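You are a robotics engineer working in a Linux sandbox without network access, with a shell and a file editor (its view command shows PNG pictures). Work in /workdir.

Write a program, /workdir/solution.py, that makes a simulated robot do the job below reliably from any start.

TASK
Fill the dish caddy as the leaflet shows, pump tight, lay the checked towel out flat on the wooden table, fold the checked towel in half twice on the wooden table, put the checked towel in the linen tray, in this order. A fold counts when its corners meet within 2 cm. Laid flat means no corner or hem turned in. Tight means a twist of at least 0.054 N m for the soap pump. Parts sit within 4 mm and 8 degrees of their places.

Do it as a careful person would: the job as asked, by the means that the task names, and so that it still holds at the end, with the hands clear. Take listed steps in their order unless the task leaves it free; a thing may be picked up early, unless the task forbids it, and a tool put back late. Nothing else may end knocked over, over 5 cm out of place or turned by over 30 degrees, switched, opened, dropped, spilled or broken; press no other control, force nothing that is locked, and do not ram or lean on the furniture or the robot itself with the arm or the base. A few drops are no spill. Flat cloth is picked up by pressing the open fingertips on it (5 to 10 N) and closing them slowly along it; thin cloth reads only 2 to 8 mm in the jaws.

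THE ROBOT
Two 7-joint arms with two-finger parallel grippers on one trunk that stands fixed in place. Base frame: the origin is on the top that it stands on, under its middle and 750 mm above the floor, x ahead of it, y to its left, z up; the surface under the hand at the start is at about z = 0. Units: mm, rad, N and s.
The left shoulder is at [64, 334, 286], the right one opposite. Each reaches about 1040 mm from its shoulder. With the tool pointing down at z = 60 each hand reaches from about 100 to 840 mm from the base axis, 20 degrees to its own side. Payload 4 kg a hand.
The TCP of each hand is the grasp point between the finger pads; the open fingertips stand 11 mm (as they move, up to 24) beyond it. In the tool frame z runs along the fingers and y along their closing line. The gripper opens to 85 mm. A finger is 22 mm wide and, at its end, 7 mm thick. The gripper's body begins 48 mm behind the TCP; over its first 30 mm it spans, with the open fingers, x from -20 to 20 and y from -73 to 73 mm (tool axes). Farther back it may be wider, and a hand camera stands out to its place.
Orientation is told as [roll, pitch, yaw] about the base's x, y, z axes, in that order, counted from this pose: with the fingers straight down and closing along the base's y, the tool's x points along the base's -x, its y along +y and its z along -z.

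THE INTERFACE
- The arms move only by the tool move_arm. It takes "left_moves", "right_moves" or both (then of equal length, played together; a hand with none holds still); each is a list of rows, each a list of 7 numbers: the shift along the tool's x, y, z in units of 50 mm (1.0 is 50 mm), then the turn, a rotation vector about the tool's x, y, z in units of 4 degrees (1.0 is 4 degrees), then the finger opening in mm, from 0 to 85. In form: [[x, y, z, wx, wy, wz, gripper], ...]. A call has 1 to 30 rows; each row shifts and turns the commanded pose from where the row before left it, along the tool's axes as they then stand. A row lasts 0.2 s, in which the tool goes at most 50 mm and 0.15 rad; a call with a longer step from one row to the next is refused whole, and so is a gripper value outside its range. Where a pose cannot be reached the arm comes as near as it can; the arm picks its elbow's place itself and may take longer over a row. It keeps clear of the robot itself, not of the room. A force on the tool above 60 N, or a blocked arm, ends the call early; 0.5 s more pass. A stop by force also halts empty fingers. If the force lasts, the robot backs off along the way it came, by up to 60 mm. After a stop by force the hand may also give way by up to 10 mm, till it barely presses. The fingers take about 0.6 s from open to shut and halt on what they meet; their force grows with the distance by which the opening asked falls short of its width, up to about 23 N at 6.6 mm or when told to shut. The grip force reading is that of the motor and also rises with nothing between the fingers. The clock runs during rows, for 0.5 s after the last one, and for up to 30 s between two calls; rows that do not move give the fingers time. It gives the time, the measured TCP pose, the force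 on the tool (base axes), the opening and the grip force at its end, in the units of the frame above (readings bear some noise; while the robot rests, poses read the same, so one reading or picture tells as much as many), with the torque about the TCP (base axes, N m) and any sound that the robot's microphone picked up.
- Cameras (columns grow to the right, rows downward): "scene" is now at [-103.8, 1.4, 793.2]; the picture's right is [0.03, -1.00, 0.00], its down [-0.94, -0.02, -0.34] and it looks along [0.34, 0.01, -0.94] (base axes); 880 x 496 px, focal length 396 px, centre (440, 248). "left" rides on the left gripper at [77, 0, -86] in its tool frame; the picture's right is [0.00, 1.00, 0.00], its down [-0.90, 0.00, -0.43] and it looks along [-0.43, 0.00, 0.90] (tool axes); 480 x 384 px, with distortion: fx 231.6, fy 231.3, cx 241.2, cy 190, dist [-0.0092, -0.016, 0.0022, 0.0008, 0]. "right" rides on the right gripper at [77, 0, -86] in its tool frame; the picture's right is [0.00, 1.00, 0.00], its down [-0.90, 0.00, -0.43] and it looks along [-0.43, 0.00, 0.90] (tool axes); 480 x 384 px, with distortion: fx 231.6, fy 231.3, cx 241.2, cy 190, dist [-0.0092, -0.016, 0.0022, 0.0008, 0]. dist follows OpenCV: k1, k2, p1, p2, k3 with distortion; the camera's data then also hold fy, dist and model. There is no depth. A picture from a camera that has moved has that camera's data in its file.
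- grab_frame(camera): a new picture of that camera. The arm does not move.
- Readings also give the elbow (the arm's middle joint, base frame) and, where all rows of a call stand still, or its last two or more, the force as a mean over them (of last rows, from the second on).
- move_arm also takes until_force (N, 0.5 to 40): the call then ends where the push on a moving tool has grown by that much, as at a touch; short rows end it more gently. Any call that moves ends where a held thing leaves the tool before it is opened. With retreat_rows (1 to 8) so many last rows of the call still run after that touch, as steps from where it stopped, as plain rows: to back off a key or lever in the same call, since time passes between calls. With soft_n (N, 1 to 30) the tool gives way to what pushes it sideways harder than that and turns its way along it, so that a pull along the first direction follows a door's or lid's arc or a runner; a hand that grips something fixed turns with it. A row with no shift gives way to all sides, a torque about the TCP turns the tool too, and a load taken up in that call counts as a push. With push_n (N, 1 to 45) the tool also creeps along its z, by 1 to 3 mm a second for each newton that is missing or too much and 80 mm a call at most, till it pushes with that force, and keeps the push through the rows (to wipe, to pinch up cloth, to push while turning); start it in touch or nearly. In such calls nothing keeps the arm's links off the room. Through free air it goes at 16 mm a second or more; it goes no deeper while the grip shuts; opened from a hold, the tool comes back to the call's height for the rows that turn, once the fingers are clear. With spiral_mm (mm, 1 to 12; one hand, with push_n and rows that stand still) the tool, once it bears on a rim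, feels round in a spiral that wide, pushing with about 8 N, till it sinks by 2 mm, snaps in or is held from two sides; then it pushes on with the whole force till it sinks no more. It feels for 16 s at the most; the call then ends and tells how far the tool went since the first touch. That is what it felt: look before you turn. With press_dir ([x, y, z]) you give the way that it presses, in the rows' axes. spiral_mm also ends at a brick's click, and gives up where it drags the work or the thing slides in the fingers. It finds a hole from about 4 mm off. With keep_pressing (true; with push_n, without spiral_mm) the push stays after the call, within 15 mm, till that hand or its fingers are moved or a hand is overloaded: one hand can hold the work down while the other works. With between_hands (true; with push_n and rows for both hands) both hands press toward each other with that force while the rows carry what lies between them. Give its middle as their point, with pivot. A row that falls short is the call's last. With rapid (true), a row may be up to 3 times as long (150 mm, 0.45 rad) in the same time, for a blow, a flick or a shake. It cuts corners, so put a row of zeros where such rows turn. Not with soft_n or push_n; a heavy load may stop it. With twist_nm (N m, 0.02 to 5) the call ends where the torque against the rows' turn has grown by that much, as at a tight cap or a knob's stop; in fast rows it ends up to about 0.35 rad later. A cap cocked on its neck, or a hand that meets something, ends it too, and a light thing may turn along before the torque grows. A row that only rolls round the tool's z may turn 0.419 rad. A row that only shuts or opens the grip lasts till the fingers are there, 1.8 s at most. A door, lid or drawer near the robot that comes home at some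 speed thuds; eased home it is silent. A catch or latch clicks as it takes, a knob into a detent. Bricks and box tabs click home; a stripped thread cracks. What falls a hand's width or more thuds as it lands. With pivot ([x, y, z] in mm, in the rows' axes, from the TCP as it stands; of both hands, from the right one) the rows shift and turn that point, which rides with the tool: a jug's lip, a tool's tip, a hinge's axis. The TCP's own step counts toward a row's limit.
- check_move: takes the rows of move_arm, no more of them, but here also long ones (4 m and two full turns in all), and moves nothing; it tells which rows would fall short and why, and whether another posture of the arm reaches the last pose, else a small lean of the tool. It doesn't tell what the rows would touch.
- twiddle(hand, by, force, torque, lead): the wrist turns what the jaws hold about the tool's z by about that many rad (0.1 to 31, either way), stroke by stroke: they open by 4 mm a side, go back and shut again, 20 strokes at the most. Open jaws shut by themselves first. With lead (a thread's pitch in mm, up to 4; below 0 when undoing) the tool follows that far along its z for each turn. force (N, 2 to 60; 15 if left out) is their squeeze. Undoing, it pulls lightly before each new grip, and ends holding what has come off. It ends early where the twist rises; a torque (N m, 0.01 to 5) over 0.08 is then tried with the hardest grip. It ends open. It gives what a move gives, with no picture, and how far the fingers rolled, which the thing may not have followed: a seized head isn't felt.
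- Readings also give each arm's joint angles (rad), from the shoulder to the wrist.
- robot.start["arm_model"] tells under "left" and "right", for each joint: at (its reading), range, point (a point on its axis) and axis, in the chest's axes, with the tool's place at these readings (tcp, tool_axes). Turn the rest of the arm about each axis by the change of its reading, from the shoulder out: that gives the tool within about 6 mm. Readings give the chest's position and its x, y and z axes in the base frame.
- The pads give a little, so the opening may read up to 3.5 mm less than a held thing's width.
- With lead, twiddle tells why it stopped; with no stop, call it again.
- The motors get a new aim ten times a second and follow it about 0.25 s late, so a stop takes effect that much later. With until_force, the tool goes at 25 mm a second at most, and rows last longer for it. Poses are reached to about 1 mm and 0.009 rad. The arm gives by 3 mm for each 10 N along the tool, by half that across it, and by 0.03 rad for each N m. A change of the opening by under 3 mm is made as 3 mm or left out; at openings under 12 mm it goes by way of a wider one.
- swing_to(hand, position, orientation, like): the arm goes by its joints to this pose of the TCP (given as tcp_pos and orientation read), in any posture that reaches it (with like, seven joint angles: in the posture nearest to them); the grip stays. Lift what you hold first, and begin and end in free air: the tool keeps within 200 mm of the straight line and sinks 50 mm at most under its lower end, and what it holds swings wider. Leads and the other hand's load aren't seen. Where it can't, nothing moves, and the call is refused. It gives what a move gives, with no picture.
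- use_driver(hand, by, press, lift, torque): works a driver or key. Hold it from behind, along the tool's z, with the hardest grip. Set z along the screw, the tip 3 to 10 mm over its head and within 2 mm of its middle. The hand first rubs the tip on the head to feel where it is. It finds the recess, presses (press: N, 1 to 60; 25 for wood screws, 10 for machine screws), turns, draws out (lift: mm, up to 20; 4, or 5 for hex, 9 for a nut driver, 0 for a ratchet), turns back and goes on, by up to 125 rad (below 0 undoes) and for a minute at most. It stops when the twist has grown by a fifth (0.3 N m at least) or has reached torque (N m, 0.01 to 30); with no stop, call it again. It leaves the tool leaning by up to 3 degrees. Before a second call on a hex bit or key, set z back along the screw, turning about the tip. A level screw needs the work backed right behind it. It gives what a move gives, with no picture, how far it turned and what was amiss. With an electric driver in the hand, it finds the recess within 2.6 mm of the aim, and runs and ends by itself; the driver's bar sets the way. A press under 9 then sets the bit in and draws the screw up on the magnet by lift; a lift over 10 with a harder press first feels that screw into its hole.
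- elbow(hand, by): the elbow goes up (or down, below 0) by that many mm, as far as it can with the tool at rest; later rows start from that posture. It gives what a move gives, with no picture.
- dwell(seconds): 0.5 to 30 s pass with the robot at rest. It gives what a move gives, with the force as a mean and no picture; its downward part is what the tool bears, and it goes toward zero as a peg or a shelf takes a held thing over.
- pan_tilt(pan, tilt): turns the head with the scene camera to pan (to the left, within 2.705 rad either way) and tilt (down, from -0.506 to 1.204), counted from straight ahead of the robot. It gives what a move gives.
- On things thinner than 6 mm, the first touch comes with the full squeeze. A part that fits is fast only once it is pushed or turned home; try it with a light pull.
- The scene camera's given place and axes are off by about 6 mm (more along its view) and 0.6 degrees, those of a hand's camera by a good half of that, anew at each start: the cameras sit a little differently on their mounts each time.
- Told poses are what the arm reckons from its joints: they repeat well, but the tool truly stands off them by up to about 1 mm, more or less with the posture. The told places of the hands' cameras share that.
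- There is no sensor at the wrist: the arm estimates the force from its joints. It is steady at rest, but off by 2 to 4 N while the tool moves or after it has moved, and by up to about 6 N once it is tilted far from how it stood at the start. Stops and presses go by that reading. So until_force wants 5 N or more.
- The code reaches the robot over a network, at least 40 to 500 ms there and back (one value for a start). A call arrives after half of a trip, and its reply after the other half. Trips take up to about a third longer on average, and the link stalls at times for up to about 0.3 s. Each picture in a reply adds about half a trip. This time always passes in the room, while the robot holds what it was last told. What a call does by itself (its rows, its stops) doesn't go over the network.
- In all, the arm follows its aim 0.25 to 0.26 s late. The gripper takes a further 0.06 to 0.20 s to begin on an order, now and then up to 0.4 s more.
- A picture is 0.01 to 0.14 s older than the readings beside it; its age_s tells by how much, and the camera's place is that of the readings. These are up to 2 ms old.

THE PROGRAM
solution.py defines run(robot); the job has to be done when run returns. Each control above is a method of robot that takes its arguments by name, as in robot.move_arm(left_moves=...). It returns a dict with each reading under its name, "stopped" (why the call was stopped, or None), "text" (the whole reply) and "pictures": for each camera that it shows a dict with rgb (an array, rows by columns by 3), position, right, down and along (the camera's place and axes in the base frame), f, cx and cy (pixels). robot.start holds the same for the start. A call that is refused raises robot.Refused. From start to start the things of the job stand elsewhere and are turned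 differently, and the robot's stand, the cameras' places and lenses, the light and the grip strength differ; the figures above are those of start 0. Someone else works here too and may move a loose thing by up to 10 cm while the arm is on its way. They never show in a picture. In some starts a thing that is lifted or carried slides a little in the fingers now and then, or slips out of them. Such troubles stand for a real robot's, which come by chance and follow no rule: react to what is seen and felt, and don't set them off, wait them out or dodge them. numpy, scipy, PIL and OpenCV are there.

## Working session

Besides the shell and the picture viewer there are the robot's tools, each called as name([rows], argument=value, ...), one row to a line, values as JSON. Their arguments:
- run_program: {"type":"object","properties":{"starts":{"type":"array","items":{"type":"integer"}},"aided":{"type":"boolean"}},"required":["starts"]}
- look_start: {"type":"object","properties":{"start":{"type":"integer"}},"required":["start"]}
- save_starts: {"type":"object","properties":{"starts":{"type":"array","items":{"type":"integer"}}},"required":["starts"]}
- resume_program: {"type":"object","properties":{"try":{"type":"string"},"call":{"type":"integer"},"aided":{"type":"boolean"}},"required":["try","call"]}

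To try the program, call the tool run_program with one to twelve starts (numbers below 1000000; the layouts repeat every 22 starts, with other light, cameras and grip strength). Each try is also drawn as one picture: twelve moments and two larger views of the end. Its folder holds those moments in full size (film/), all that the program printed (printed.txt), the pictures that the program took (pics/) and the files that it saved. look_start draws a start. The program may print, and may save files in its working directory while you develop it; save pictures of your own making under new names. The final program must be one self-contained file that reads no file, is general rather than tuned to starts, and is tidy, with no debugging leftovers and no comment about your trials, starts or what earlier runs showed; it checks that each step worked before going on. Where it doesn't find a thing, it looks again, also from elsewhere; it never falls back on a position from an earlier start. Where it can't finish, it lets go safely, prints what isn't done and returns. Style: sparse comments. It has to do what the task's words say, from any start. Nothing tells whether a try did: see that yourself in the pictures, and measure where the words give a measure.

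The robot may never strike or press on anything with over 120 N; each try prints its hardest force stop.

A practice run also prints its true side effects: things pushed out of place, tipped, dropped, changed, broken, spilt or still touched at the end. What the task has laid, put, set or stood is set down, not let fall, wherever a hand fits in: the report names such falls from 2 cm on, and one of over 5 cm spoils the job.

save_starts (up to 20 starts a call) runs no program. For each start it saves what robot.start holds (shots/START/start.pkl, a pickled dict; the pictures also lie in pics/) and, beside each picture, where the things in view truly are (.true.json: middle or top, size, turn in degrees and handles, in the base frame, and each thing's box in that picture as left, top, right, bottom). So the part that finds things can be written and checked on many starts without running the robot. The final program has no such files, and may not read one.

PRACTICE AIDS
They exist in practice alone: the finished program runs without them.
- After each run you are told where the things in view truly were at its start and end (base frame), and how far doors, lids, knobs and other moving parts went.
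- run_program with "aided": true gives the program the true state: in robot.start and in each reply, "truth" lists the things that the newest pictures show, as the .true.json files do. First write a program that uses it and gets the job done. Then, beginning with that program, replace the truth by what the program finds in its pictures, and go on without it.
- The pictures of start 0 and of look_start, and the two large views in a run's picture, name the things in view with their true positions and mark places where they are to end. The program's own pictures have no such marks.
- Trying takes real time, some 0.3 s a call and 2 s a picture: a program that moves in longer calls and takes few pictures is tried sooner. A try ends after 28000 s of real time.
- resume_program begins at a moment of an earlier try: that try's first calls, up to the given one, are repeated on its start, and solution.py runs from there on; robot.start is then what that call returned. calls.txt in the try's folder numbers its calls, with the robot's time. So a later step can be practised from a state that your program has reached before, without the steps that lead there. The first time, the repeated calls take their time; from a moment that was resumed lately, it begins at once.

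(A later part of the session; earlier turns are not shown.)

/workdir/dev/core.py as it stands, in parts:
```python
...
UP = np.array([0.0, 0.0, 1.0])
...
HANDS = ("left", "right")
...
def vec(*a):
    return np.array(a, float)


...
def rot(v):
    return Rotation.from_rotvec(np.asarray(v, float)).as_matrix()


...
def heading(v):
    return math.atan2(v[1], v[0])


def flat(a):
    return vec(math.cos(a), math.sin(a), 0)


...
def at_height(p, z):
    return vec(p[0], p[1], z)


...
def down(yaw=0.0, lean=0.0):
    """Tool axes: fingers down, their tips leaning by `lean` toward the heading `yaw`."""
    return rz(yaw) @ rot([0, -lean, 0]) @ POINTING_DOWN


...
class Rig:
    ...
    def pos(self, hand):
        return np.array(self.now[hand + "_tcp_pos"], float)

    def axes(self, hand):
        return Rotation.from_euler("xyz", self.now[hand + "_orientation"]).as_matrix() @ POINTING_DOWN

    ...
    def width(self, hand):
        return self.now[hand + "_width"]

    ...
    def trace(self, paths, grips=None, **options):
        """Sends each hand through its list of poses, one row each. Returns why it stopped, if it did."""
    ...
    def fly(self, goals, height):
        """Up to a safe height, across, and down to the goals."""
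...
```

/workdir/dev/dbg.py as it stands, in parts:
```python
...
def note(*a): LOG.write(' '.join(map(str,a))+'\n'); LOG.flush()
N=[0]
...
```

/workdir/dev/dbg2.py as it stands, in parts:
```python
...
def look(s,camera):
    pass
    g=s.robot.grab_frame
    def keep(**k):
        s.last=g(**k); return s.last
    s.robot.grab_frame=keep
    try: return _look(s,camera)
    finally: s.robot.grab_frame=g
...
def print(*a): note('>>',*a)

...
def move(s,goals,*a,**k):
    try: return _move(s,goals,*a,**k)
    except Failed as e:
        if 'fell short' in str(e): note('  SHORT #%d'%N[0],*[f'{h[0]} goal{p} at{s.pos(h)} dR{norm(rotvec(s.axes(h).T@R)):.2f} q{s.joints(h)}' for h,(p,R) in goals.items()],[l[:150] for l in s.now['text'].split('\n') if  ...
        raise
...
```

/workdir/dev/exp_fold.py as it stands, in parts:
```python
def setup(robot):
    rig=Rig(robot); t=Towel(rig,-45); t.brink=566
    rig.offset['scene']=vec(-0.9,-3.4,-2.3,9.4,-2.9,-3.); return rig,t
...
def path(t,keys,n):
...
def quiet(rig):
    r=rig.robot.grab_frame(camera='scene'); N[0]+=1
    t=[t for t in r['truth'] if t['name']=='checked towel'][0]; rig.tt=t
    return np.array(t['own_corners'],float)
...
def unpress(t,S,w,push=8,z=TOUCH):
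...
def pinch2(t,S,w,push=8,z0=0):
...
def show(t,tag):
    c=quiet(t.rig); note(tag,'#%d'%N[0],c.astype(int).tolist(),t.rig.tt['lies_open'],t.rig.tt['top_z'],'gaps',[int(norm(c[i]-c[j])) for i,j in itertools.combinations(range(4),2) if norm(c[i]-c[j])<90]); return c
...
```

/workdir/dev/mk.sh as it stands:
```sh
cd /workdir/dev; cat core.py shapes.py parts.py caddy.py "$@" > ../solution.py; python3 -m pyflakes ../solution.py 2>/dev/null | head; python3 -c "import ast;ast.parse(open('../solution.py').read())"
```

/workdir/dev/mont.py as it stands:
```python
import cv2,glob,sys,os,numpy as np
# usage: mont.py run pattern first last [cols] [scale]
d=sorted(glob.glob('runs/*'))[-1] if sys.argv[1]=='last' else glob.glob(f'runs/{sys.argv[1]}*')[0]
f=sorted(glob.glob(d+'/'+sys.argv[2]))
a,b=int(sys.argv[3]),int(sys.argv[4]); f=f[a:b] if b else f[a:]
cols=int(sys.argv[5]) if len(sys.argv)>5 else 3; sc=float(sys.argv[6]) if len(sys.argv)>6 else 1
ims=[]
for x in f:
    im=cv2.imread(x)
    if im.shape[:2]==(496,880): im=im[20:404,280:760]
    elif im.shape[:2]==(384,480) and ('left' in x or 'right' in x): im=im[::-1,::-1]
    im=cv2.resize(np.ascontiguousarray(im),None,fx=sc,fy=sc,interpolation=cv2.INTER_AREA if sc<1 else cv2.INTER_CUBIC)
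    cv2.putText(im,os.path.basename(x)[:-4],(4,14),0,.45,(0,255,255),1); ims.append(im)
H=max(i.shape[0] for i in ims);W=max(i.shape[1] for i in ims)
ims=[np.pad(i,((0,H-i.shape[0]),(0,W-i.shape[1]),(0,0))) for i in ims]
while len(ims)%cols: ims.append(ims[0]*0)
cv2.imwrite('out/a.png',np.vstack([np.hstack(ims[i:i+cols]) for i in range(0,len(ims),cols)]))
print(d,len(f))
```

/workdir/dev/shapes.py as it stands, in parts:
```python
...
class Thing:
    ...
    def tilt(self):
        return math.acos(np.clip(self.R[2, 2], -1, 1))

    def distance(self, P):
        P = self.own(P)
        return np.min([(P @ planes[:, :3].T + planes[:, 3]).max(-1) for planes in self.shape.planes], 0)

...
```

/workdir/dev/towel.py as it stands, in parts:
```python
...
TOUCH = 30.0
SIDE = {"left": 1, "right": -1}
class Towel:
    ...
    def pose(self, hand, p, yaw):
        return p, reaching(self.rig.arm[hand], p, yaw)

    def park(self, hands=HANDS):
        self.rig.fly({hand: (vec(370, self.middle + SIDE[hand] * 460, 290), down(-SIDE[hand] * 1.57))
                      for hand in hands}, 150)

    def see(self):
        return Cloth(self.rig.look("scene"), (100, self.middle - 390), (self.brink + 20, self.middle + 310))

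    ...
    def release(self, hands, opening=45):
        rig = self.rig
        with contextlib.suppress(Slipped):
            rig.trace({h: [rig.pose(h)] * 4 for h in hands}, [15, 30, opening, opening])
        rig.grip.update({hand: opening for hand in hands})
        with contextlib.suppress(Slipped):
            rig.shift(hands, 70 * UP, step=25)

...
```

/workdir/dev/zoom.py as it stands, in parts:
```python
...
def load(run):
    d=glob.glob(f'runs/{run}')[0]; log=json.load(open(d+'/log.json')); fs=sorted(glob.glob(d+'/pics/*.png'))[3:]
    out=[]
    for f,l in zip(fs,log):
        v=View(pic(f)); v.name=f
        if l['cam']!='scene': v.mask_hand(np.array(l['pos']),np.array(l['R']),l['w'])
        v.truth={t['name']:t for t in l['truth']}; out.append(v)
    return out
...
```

resume_program(try="041_start0", call=191, aided=true)

```text
start 0: the program ran to its end; ended at 392 s after 23 calls; force stops 0; side effects: towel tray was pushed out of place; picture: runs/043_start0/film.png
truly, at the start (base frame, mm): drip cup middle [484.0, -642.0, 23.0], turned -109.0 degrees; palm brush middle [516.0, -540.0, 41.0], turned -167.0 degrees; dish sponge middle [353.0, -680.0, 32.0], turned -57.0 degrees; soap flask middle [346.0, -587.0, 57.0], turned 87.0 degrees; soap pump middle [433.0, -488.0, 20.0], turned -148.0 degrees; checked towel middle [363.0, -236.0, 21.0], its own corners [[432.0, -297.0, 1.0], [440.0, -201.0, 21.0], [220.0, -204.0, 1.0], [291.0, -288.0, 1.0]], 20% lying open; wooden table top [165.0, -230.0, 0.0], turned -90.0 degrees; towel tray top [382.0, 102.0, 4.0], turned 89.0 degrees; linen tray middle [382.0, 102.0, 14.0], turned 89.0 degrees; caddy board middle [365.0, -560.0, 35.0], turned 90.0 degrees; dish caddy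 middle [260.0, -560.0, 22.0], turned 90.0 degrees
truly, at the end (base frame, mm): drip cup middle [484.0, -642.0, 23.0], turned -109.0 degrees; palm brush middle [516.0, -540.0, 41.0], turned -167.0 degrees; dish sponge middle [353.0, -680.0, 32.0], turned -57.0 degrees; soap flask middle [346.0, -587.0, 57.0], turned 87.0 degrees; soap pump middle [433.0, -488.0, 20.0], turned -148.0 degrees; checked towel middle [436.0, -41.0, 3.0], its own corners [[518.0, 72.0, 5.0], [518.0, 79.0, 5.0], [510.0, 80.0, 1.0], [506.0, 75.0, 12.0]], 27% lying open; wooden table top [165.0, -230.0, 0.0], turned -90.0 degrees; towel tray top [386.0, 370.0, 4.0], turned 90.0 degrees; linen tray middle [386.0, 370.0, 14.0], turned 90.0 degrees; caddy board middle [365.0, -560.0, 35.0], turned 90.0 degrees; dish caddy middle [260.0, -560.0, 22.0], turned 90.0 degrees; caddy leaflet middle [35.0, -664.0, 133.0], turned 89.0 degrees
```

```bash
cd /workdir; cat runs/043_start0/log.txt; python3 dev/mont.py 043 'pics/*.png' 3 -1 5 0.7
```

```text
see #2 t349 area 0.50 [([281, -212], 0.94), ([523, -216], 0.95), ([525, 117], 0.91), ([282, 120], 0.94)] TRUE [[522, -216, 1], [526, 119, 1], [523, 117, 8], [521, -214, 5]] 0.52 8.0
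depth 241.64334719404619
 pinch 62 14 [20.  19.9] 0 4.5/22.7 5.1/16.1
lifted #11 [[516, -51, 51], [522, -52, 46], [521, -38, 53], [522, -65, 68]] 0.07 222.0 gaps [7, 14, 22, 15, 25, 30]
3.9/22.7 [-1.8  0.8 -1.4] 4.8/14.7 [ 4.5  0.2 -0.2]
  #13 t374 dwell {'seconds': 0.5} 
hang #14 [[621, 72, 51], [621, 77, 47], [607, 77, 54], [631, 78, 69]] 0.06 219.0 gaps [6, 15, 21, 15, 24, 28]
down #16 [[519, 73, 5], [519, 79, 5], [511, 81, 1], [507, 76, 12]] 0.23 31.0 gaps [6, 12, 14, 9, 14, 12]
laid #22 [[518, 72, 5], [518, 79, 5], [510, 80, 1], [506, 75, 12]] 0.27 14.0 gaps [7, 12, 14, 9, 14, 12]
see #23 t391 area 0.25 [([353, -159], 0.81), ([518, -170], 0.95), ([516, 75], 0.94), ([352, 76], 0.92)] TRUE [[518, 72, 5], [518, 79, 5], [510, 80, 1], [506, 75, 12]] 0.27 14.0
runs/043_start0 5
```

View /workdir/out/a.png

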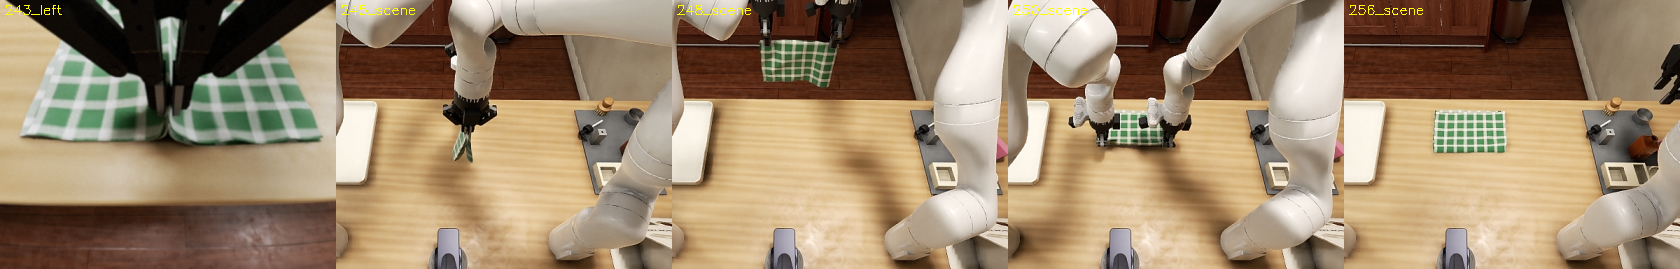

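```bash
cd /workdir; cat >> dev/exp_fold.py <<'E'
def pad_frame(t):
    cl=t.see(); (cx,cy),(a,b),ang=cv2.minAreaRect(cl.edge[:,:2].astype(np.float32)); e=flat(math.radians(ang))
    if a<b: a,b,e=b,a,np.cross(UP,e)
    e=e*np.sign(e[1]); n=np.cross(e,UP); note('pad',round(cx),round(cy),round(a),round(b))
    return vec(cx,cy,0)-n*b/2,e,n,a
def carry(t,S,half):
    rig=t.rig; y=t.middle
    def key(x,z): return {h:(vec(x,y+SIDE[h]*half,z),S[h][1]) for h in HANDS}
    x0=rig.pos('left')[0]
    path(t,[key(x0,60)],[3]); rig.look('left'); rig.look('right'); path(t,[key(x0+120,200)],[10]); show(t,'lifted'); note(*[f"{rig.width(h)}/{rig.now[h+'_grip_force']}" for h in S])
    x=t.brink-165-35
    path(t,[key(t.brink+55,220),key(t.brink+55,90),key(t.brink-60,55),key(x+20,45),key(x,36)],[8,8,6,8,3]); show(t,'down')
def across(t,inner,outer,push,tilt=0):
    rig=t.rig; m,e,n,a=pad_frame(t); half=a/2-25; w=inner-outer
    S={h:(m+SIDE[h]*half*e+n*(inner+outer)/2,heading(-e)) for h in HANDS}
    rig.grip.update({h:w for h in S})
    T=lambda h,z:(at_height(S[h][0],z),rot(-e*tilt)@t.pose(h,at_height(S[h][0],z),S[h][1])[1])
    rig.fly({h:T(h,70) for h in S},100); rig.move({h:T(h,TOUCH+2) for h in S},step=25)
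    rig.trace({h:[rig.pose(h)]*5 for h in S},[w]*5,push_n=push)
    ws=[*np.linspace(w,0,7)[1:],0,0,0,0]; sh=[0,.1,.25,.4,.55,.7,.85,.9,.9,.9]
    rig.trace({h:[(rig.pos(h)+n*w*x/2,rig.axes(h)) for x in sh] for h in S},ws,push_n=push)
    note('across',inner,outer,push,tilt,*[f"{rig.width(h)}/{rig.now[h+'_grip_force']}" for h in S])
    carry(t,S,half); t.release(HANDS,40); t.park(); show(t,'laid')
def along(t,w,push,inset,edge):
    rig=t.rig; m,e,n,a=pad_frame(t); half=a/2-inset
    S={h:(m+SIDE[h]*half*e+n*edge,math.pi) for h in HANDS}
    pinch2(t,S,w,push,4); carry(t,S,half)
    unpress(t,{h:(0,0,-SIDE[h]*e) for h in HANDS},w,z=TOUCH+2); t.park(); show(t,'laid')
E
cat > dev/run_e.py <<'E'
def run(robot):
    rig,t=setup(robot)
    try:
        across(t,32,-14,10,0.08); along(t,50,14,38,8)
    except Failed as e: note(e)
E
sh dev/mk.sh cloth.py towel.py dbg.py dbg2.py exp_fold.py run_e.py
```

```text
(no output)
```

resume_program(try="043_start0", call=214, aided=true)

```text
start 0: the program ran to its end; ended at 470 s after 40 calls; force stops 0; side effects: towel tray was pushed out of place; picture: runs/044_start0/film.png
truly, at the start (base frame, mm): drip cup middle [484.0, -642.0, 23.0], turned -109.0 degrees; palm brush middle [516.0, -540.0, 41.0], turned -167.0 degrees; dish sponge middle [353.0, -680.0, 32.0], turned -57.0 degrees; soap flask middle [346.0, -587.0, 57.0], turned 87.0 degrees; soap pump middle [433.0, -488.0, 20.0], turned -148.0 degrees; checked towel middle [363.0, -236.0, 21.0], its own corners [[432.0, -297.0, 1.0], [440.0, -201.0, 21.0], [220.0, -204.0, 1.0], [291.0, -288.0, 1.0]], 20% lying open; wooden table top [165.0, -230.0, 0.0], turned -90.0 degrees; towel tray top [382.0, 102.0, 4.0], turned 89.0 degrees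; linen tray middle [382.0, 102.0, 14.0], turned 89.0 degrees; caddy board middle [365.0, -560.0, 35.0], turned 90.0 degrees; dish caddy middle [260.0, -560.0, 22.0], turned 90.0 degrees
truly, at the end (base frame, mm): drip cup middle [484.0, -642.0, 23.0], turned -109.0 degrees; palm brush middle [516.0, -540.0, 41.0], turned -167.0 degrees; dish sponge middle [353.0, -680.0, 32.0], turned -57.0 degrees; soap flask middle [346.0, -587.0, 57.0], turned 87.0 degrees; soap pump middle [433.0, -488.0, 20.0], turned -148.0 degrees; checked towel middle [446.0, -79.0, 5.0], its own corners [[577.0, -14.0, 2.0], [575.0, 6.0, 7.0], [513.0, 54.0, 1.0], [486.0, 46.0, 5.0]], 30% lying open; wooden table top [165.0, -230.0, 0.0], turned -90.0 degrees; towel tray top [386.0, 370.0, 4.0], turned 90.0 degrees; linen tray middle [386.0, 370.0, 14.0], turned 90.0 degrees; caddy board middle [365.0, -560.0, 35.0], turned 90.0 degrees; dish caddy middle [260.0, -560.0, 22.0], turned 90.0 degrees; caddy leaflet middle [35.0, -664.0, 133.0], turned 89.0 degrees
```

```bash
cd /workdir; grep -v ^see runs/044_start0/log.txt; python3 dev/mont.py 044 'pics/*.png' 2 0 6 0.6
```

```text
pad 434 -46 248 165
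across 32 -14 10 0.08 4.5/22.9 6.9/2.8
lifted #11 [[497, 71, 28], [498, 81, 26], [491, 85, 28], [507, 80, 51]] 0.07 196.0 gaps [10, 15, 26, 8, 26, 28]
4.5/22.7 3.3/22.4
down #14 [[508, 73, 5], [508, 85, 7], [506, 86, 1], [489, 82, 9]] 0.24 36.0 gaps [12, 13, 21, 6, 19, 19]
laid #19 [[509, 73, 6], [509, 84, 8], [506, 86, 1], [490, 81, 10]] 0.26 21.0 gaps [11, 14, 21, 7, 19, 19]
pad 436 -41 247 164
 pinch 50 14 [22.7 24.8] 0 6.9/16.6 11.1/20.9
lifted #30 [[537, -21, 1], [528, -10, 3], [467, 17, 4], [512, 31, 44]] 0.11 201.0 gaps [14, 79, 71, 66, 60, 61]
1.5/22.5 6.3/16.3
down #33 [[583, -14, 2], [581, 6, 7], [520, 57, 1], [492, 55, 4]] 0.28 42.0 gaps [20, 79, 28]
laid #40 [[577, -14, 2], [575, 6, 7], [513, 54, 1], [486, 46, 5]] 0.3 30.0 gaps [20, 78, 28]
runs/044_start0 11
```

View /workdir/out/a.png

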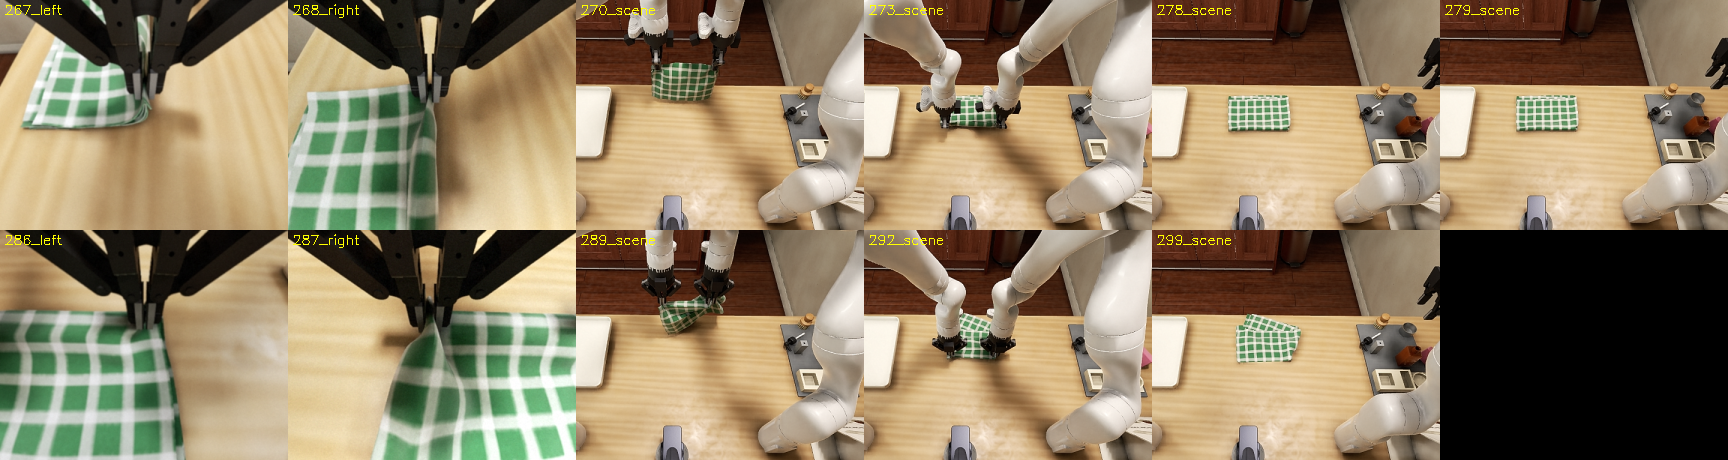

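```bash
cd /workdir; cat >> dev/exp_fold.py <<'E'
def spreadx(t,tag):
    c=quiet(t.rig); m=c.mean(0); note(tag,'#%d'%N[0],'x',(c[:,0]-m[0]).round().astype(int),'y',(c[:,1]-m[1]).round().astype(int),'z',c[:,2].astype(int),'max %.0f'%spatial.distance.pdist(c).max(),t.rig.tt['top_z'])
def across(t,inner,outer,push,tilt=(0,0),follow=.9):
    rig=t.rig; m,e,n,a=pad_frame(t); half=a/2-25; w=inner-outer
    S={h:(m+SIDE[h]*half*e+n*(inner+outer)/2,heading(-e)) for h in HANDS}
    rig.grip.update({h:w for h in S})
    def T(h,p,k):
        R=rot(-e*k)@down(S[h][1]); return p-24*R[:,2],R
    rig.fly({h:T(h,at_height(S[h][0],45),tilt[0]) for h in S},100); rig.move({h:T(h,at_height(S[h][0],8),tilt[0]) for h in S},step=25)
    rig.trace({h:[rig.pose(h)]*5 for h in S},[w]*5,push_n=push)
    ws=[*np.linspace(w,0,7)[1:],0,0,0,0]; sh=np.array([0,.1,.25,.4,.55,.7,.85,.9,.9,.9])/.9
    tip={h:rig.pos(h)+24*rig.axes(h)[:,2] for h in S}
    rig.trace({h:[T(h,tip[h]+n*w*x*follow/2,tilt[0]+(tilt[1]-tilt[0])*x*x) for x in sh] for h in S},ws,push_n=push)
    note('across',inner,outer,push,tilt,follow,*[f"{rig.width(h)}/{rig.now[h+'_grip_force']}" for h in S])
    y=t.middle; x0=510
    def key(x,z): return {h:(vec(x,y+SIDE[h]*half,z+24),S[h][1]) for h in HANDS}
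    path(t,[key(380,40),key(x0+10,175)],[4,10]); spreadx(t,' hang'); note(*[f"{rig.width(h)}/{rig.now[h+'_grip_force']}" for h in S])
    L=138; K=[key(x0+10,L+2)]+[key(x0-L*math.sin(a)-12*a,max(L*math.cos(a),10)) for a in np.linspace(.2,1.5,10)]
    path(t,K,[3]+[1]*10)
    t.release(HANDS,26); t.park(); spreadx(t,' laid')
E
cat > dev/run_e.py <<'E'
def run(robot):
    rig,t=setup(robot)
    try:
        spreadx(t,'start')
        across(t,32,-12,10,(0.08,0.35)); across(t,23,-12,10,(0.1,0.1)); across(t,32,-12,20,(0.0,0.0),1.3); across(t,32,-12,4,(0.08,0.08))
    except Failed as e: note(e)
E
sh dev/mk.sh cloth.py towel.py dbg.py dbg2.py exp_fold.py run_e.py
```

```text
(no output)
```

resume_program(try="043_start0", call=214, aided=true)

```text
start 0: the program ran to its end; ended at 526 s after 57 calls; force stops 0; side effects: towel tray was pushed out of place; picture: runs/045_start0/film.png
truly, at the start (base frame, mm): drip cup middle [484.0, -642.0, 23.0], turned -109.0 degrees; palm brush middle [516.0, -540.0, 41.0], turned -167.0 degrees; dish sponge middle [353.0, -680.0, 32.0], turned -57.0 degrees; soap flask middle [346.0, -587.0, 57.0], turned 87.0 degrees; soap pump middle [433.0, -488.0, 20.0], turned -148.0 degrees; checked towel middle [363.0, -236.0, 21.0], its own corners [[432.0, -297.0, 1.0], [440.0, -201.0, 21.0], [220.0, -204.0, 1.0], [291.0, -288.0, 1.0]], 20% lying open; wooden table top [165.0, -230.0, 0.0], turned -90.0 degrees; towel tray top [382.0, 102.0, 4.0], turned 89.0 degrees; linen tray middle [382.0, 102.0, 14.0], turned 89.0 degrees; caddy board middle [365.0, -560.0, 35.0], turned 90.0 degrees; dish caddy middle [260.0, -560.0, 22.0], turned 90.0 degrees
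truly, at the end (base frame, mm): drip cup middle [484.0, -642.0, 23.0], turned -109.0 degrees; palm brush middle [516.0, -540.0, 41.0], turned -167.0 degrees; dish sponge middle [353.0, -680.0, 32.0], turned -57.0 degrees; soap flask middle [346.0, -587.0, 57.0], turned 87.0 degrees; soap pump middle [433.0, -488.0, 20.0], turned -148.0 degrees; checked towel middle [408.0, -45.0, 5.0], its own corners [[488.0, 59.0, 6.0], [493.0, 79.0, 12.0], [494.0, 77.0, 1.0], [470.0, 66.0, 11.0]], 27% lying open; wooden table top [165.0, -230.0, 0.0], turned -90.0 degrees; towel tray top [386.0, 370.0, 4.0], turned 90.0 degrees; caddy board middle [365.0, -560.0, 35.0], turned 90.0 degrees; linen tray middle [386.0, 370.0, 14.0], turned 90.0 degrees; dish caddy middle [260.0, -560.0, 22.0], turned 90.0 degrees; caddy leaflet middle [35.0, -664.0, 133.0], turned 89.0 degrees
```

```bash
cd /workdir; grep -v ^see runs/045_start0/log.txt
```

```text
start #1 x [ 5  5 -3 -7] y [-4  2  4 -2] z [ 5  5  1 12] max 14 14.0
pad 434 -46 248 165
across 32 -12 10 (0.08, 0.35) 0.9 6.3/9.1 3.3/23.3
 hang #9 x [ 0  0 -8  8] y [-6  2  6 -2] z [23 20 22 42] max 27 192.0
4.5/22.9 2.7/22.7
 laid #15 x [ 8  6 -5 -8] y [-5  1  6 -3] z [ 4  6  1 10] max 17 27.0
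pad 410 -44 249 161
across 23 -12 10 (0.1, 0.1) 0.9 6.3/8.0 10.5/21.2
 hang #23 x [ -3   1 -10  11] y [-7  4  6 -2] z [21 17 20 40] max 30 191.0
4.5/23.0 3.3/22.5
 laid #29 x [ 6  3 -3 -7] y [-7  3  7 -3] z [ 3  8  1 11] max 17 30.0
pad 412 -49 252 160
across 32 -12 20 (0.0, 0.0) 1.3 20.4/16.4 3.6/22.6
 hang #37 x [ -2  -2 -10  14] y [-5  2  4  0] z [29 25 23 46] max 33 196.0
4.8/22.8 3.3/23.2
 laid #43 x [  5   6   2 -12] y [-5  3  4 -2] z [ 6  6  1 11] max 19 24.0
pad 407 -48 248 165
across 32 -12 4 (0.08, 0.08) 0.9 13.2/22.8 10.5/21.3
 hang #51 x [-4 -2 -6 12] y [-12   8   6  -1] z [33 20  8 56] max 52 197.0
12.3/23.3 3.9/22.6
 laid #57 x [  2   7   8 -16] y [-11   9   7  -4] z [ 6 12  1 11] max 28 27.0
```

```bash
cd /workdir; cp dev/towel.py dev/towel_old.py; python3 - <<'E'
import json,glob,math
r=[]
for s in range(22):
    f=glob.glob(f'shots/{s}/pics/*scene*.true.json') or glob.glob(f'shots/{s+44}/pics/*scene*.true.json')
    if not f: continue
    T=json.load(open(f[0])); T=T if isinstance(T,list) else T.get('things',T)
    for t in T:
        if t['name']=='linen tray':
            a=math.radians(t['yaw']-90); c=t['centre']; r.append((s,int(c[0]),int(c[1]),round(math.degrees(a)),int(c[1]-137*abs(math.sin(a))-97*abs(math.cos(a))-18)))
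print(r)
E
sed -n 1,60p dev/caddy.py; grep -n "def \|^class " dev/shapes.py dev/caddy.py
```

```text
[(0, 382, 102, -1, -15), (1, 357, 117, 3, -5), (2, 385, 113, 3, -9), (3, 306, 130, -26, -35), (4, 298, 77, 8, -56), (5, 348, 69, 7, -61), (6, 353, 126, -3, 3), (7, 317, 117, 25, -46), (8, 337, 163, 0, 48), (9, 318, 59, -6, -69), (10, 342, 55, 2, -64), (11, 301, 183, 8, 49), (12, 353, 107, 18, -45), (13, 335, 101, 4, -23), (14, 321, 143, -16, -6), (15, 342, 159, -1, 41), (16, 298, 118, -1, 0), (17, 315, 63, 1, -54), (18, 339, 113, -2, -6), (19, 370, 95, -9, -40), (20, 301, 169, -6, 40), (21, 308, 145, -17, -5)]


# ---------------------------------------------------------------- filling the caddy

SURE = 0.36
TRIES = 8
THREAD, PITCH, TWIST = 4 * math.pi, 3.0, 0.078
OVERVIEW = [((170, 30, 30), 1.57, 330, -0.2), ((160, 0, 30), 2.3, 330, 0.1), ((180, 0, 30), 3.14, 300, 0.2),
            ((160, 0, 30), 4.71, 330, 0.3)]
CLOSE_UP = [((0, 0, 30), 3.14, 210, 0.1), ((0, 0, 30), 1.9, 230, 0.1)]


class Caddy:
    """Finds the caddy and its parts and puts them together with the right hand."""

    def __init__(self, rig):
        self.rig, self.hand, self.arm = rig, "right", rig.arm["right"]
        self.station = self.caddy = self.post = None
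        self.things, self.done, self.opening = {}, [], OPEN

    def others(self, part):
        return [*(Thing(shape, self.station.p, self.station.R) for shape in (SURROUNDINGS, BOARD)), self.caddy,
                *(thing for name, thing in self.things.items() if name != part.name)]

    def screens(self, part):
        return self.others(part)[1:]

    def track_caddy(self, views, spread, extra=()):
        screens = [self.things[name] for name in self.things if name in self.done] + list(extra)
        caddy = refine(self.caddy, views, screens, (spread, spread, 0.01, 0.01, 0.01, 10 * spread))
        if caddy.score > SURE * 0.8:
            self.caddy = caddy

    def views(self, looks, shift=(0, 0, 0)):
        views = []
        for target, yaw, distance, slant in looks:
            for lean in (0, -0.25, 0.25):
                p, R = eye(self.station.world(vec(*target) + shift), yaw, distance, slant + lean)
                if self.arm.solve(p, R)[1] > 0.07 and hand_room(p, R, [OPEN], self.others(CUP)) > 12:
                    self.rig.fly({self.hand: (p, R)}, 160)
                    views.append(self.rig.look(self.hand))
                    break
        return views

    def find_station(self):
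        """Finds the board, then fits it and the hand camera's true mount to a round of pictures."""
        rig = self.rig
        for y, yaw in ((-520, 1.57), (-560, 2.8), (-350, 2.4), (-680, 1.3)):
            rig.fly({self.hand: eye(vec(390, y, 0), yaw, 420, -0.1)}, 300)
            view = rig.look(self.hand)
            guesses = Evidence([view], (120, y - 220), (560, y + 220), STATION.tones, 4, 76).guesses(
                STATION, [(np.eye(3), turns(360, 5), [0])], 3)
            self.station = max((refine(g, [view], spread=(15, 15, 0.01, 0.01, 0.01, 80)) for g in guesses),
                               key=lambda t: t.score)
            if self.station.score < 0.25:
                continue
            self.caddy = Thing(CADDY, self.station.p, self.station.R)
            guess, views = self.station, self.views(OVERVIEW + CLOSE_UP)

            def place(x):
dev/shapes.py:5:def box(size, middle=(0, 0, 0)):
dev/shapes.py:9:def lathe(*rings, middle=(0, 0, 0), sides=32):
dev/shapes.py:14:def pillow(size, radius, middle=(0, 0, 0)):
dev/shapes.py:20:def frame(size, middle):
dev/shapes.py:24:class Shape:
dev/shapes.py:27:    def __init__(self, solids, marks=(), spacing=4.5):
dev/shapes.py:47:class Thing:
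dev/shapes.py:50:    def __init__(self, shape, p=(0, 0, 0), R=np.eye(3)):
dev/shapes.py:53:    def world(self, P):
dev/shapes.py:56:    def own(self, P):
dev/shapes.py:59:    def nudged(self, x):
dev/shapes.py:62:    def on(self, frame):
dev/shapes.py:65:    def within(self, frame):
dev/shapes.py:68:    def tilt(self):
dev/shapes.py:71:    def distance(self, P):
dev/shapes.py:75:    def hides(self, P, eye):
dev/shapes.py:84:    def contour(self, eye, others=()):
dev/shapes.py:95:def ramp(x, low, high):
dev/shapes.py:100:def features(view):
dev/shapes.py:117:def pick(image, uv):
dev/shapes.py:122:class Match:
dev/shapes.py:125:    def __init__(self, thing, view, reach, others=()):
dev/shapes.py:159:    def misses(self, thing):
dev/shapes.py:163:def settle(place, spread, views, others=(), reaches=(6, 4, 3, 2, 1.5)):
dev/shapes.py:179:def rate(thing, views, others=()):
dev/shapes.py:195:def refine(thing, views, others=(), spread=(10, 10, 6, 150, 150, 200)):
dev/shapes.py:199:class Evidence:
dev/shapes.py:204:    def __init__(self, views, low, high, tones, res=2.5, top=108):
dev/shapes.py:227:    def gather(self, layers, P, weights):
dev/shapes.py:236:    def level(self, P):
dev/shapes.py:239:    def guesses(self, shape, rests, count):
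dev/caddy.py:13:class Caddy:
dev/caddy.py:16:    def __init__(self, rig):
dev/caddy.py:21:    def others(self, part):
dev/caddy.py:25:    def screens(self, part):
dev/caddy.py:28:    def track_caddy(self, views, spread, extra=()):
dev/caddy.py:34:    def views(self, looks, shift=(0, 0, 0)):
dev/caddy.py:45:    def find_station(self):
dev/caddy.py:60:            def place(x):
dev/caddy.py:74:    def search(self, part, evidence, views):
dev/caddy.py:85:    def survey(self, views=None):
dev/caddy.py:111:    def next_part(self):
dev/caddy.py:114:    def seat(self, part):
dev/caddy.py:121:    def seated(self, part, thing):
dev/caddy.py:129:    def align(self, part, held):
dev/caddy.py:150:    def holding(self):
dev/caddy.py:154:    def shut(self, opening, width):
dev/caddy.py:163:    def take(self, part, start, grasp, opening):
dev/caddy.py:183:    def tool_for(self, held, end, above=0.0):
dev/caddy.py:187:    def carry(self, part, held, goal):
dev/caddy.py:198:    def lower(self, held, end, to=-3, rims=(), force=6):
dev/caddy.py:208:    def insert(self, part, held, turn):
dev/caddy.py:212:        def end(across=0.0, along=0.0, swing=0.0):
dev/caddy.py:237:    def let_go(self, width):
dev/caddy.py:243:    def move_part(self, part):
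dev/caddy.py:263:    def inspect(self, part):
dev/caddy.py:275:    def screw(self):
dev/caddy.py:304:    def back_off(self):
dev/caddy.py:311:    def put(self, part):
dev/caddy.py:313:        def there(stage):
dev/caddy.py:326:    def fill(self):
```

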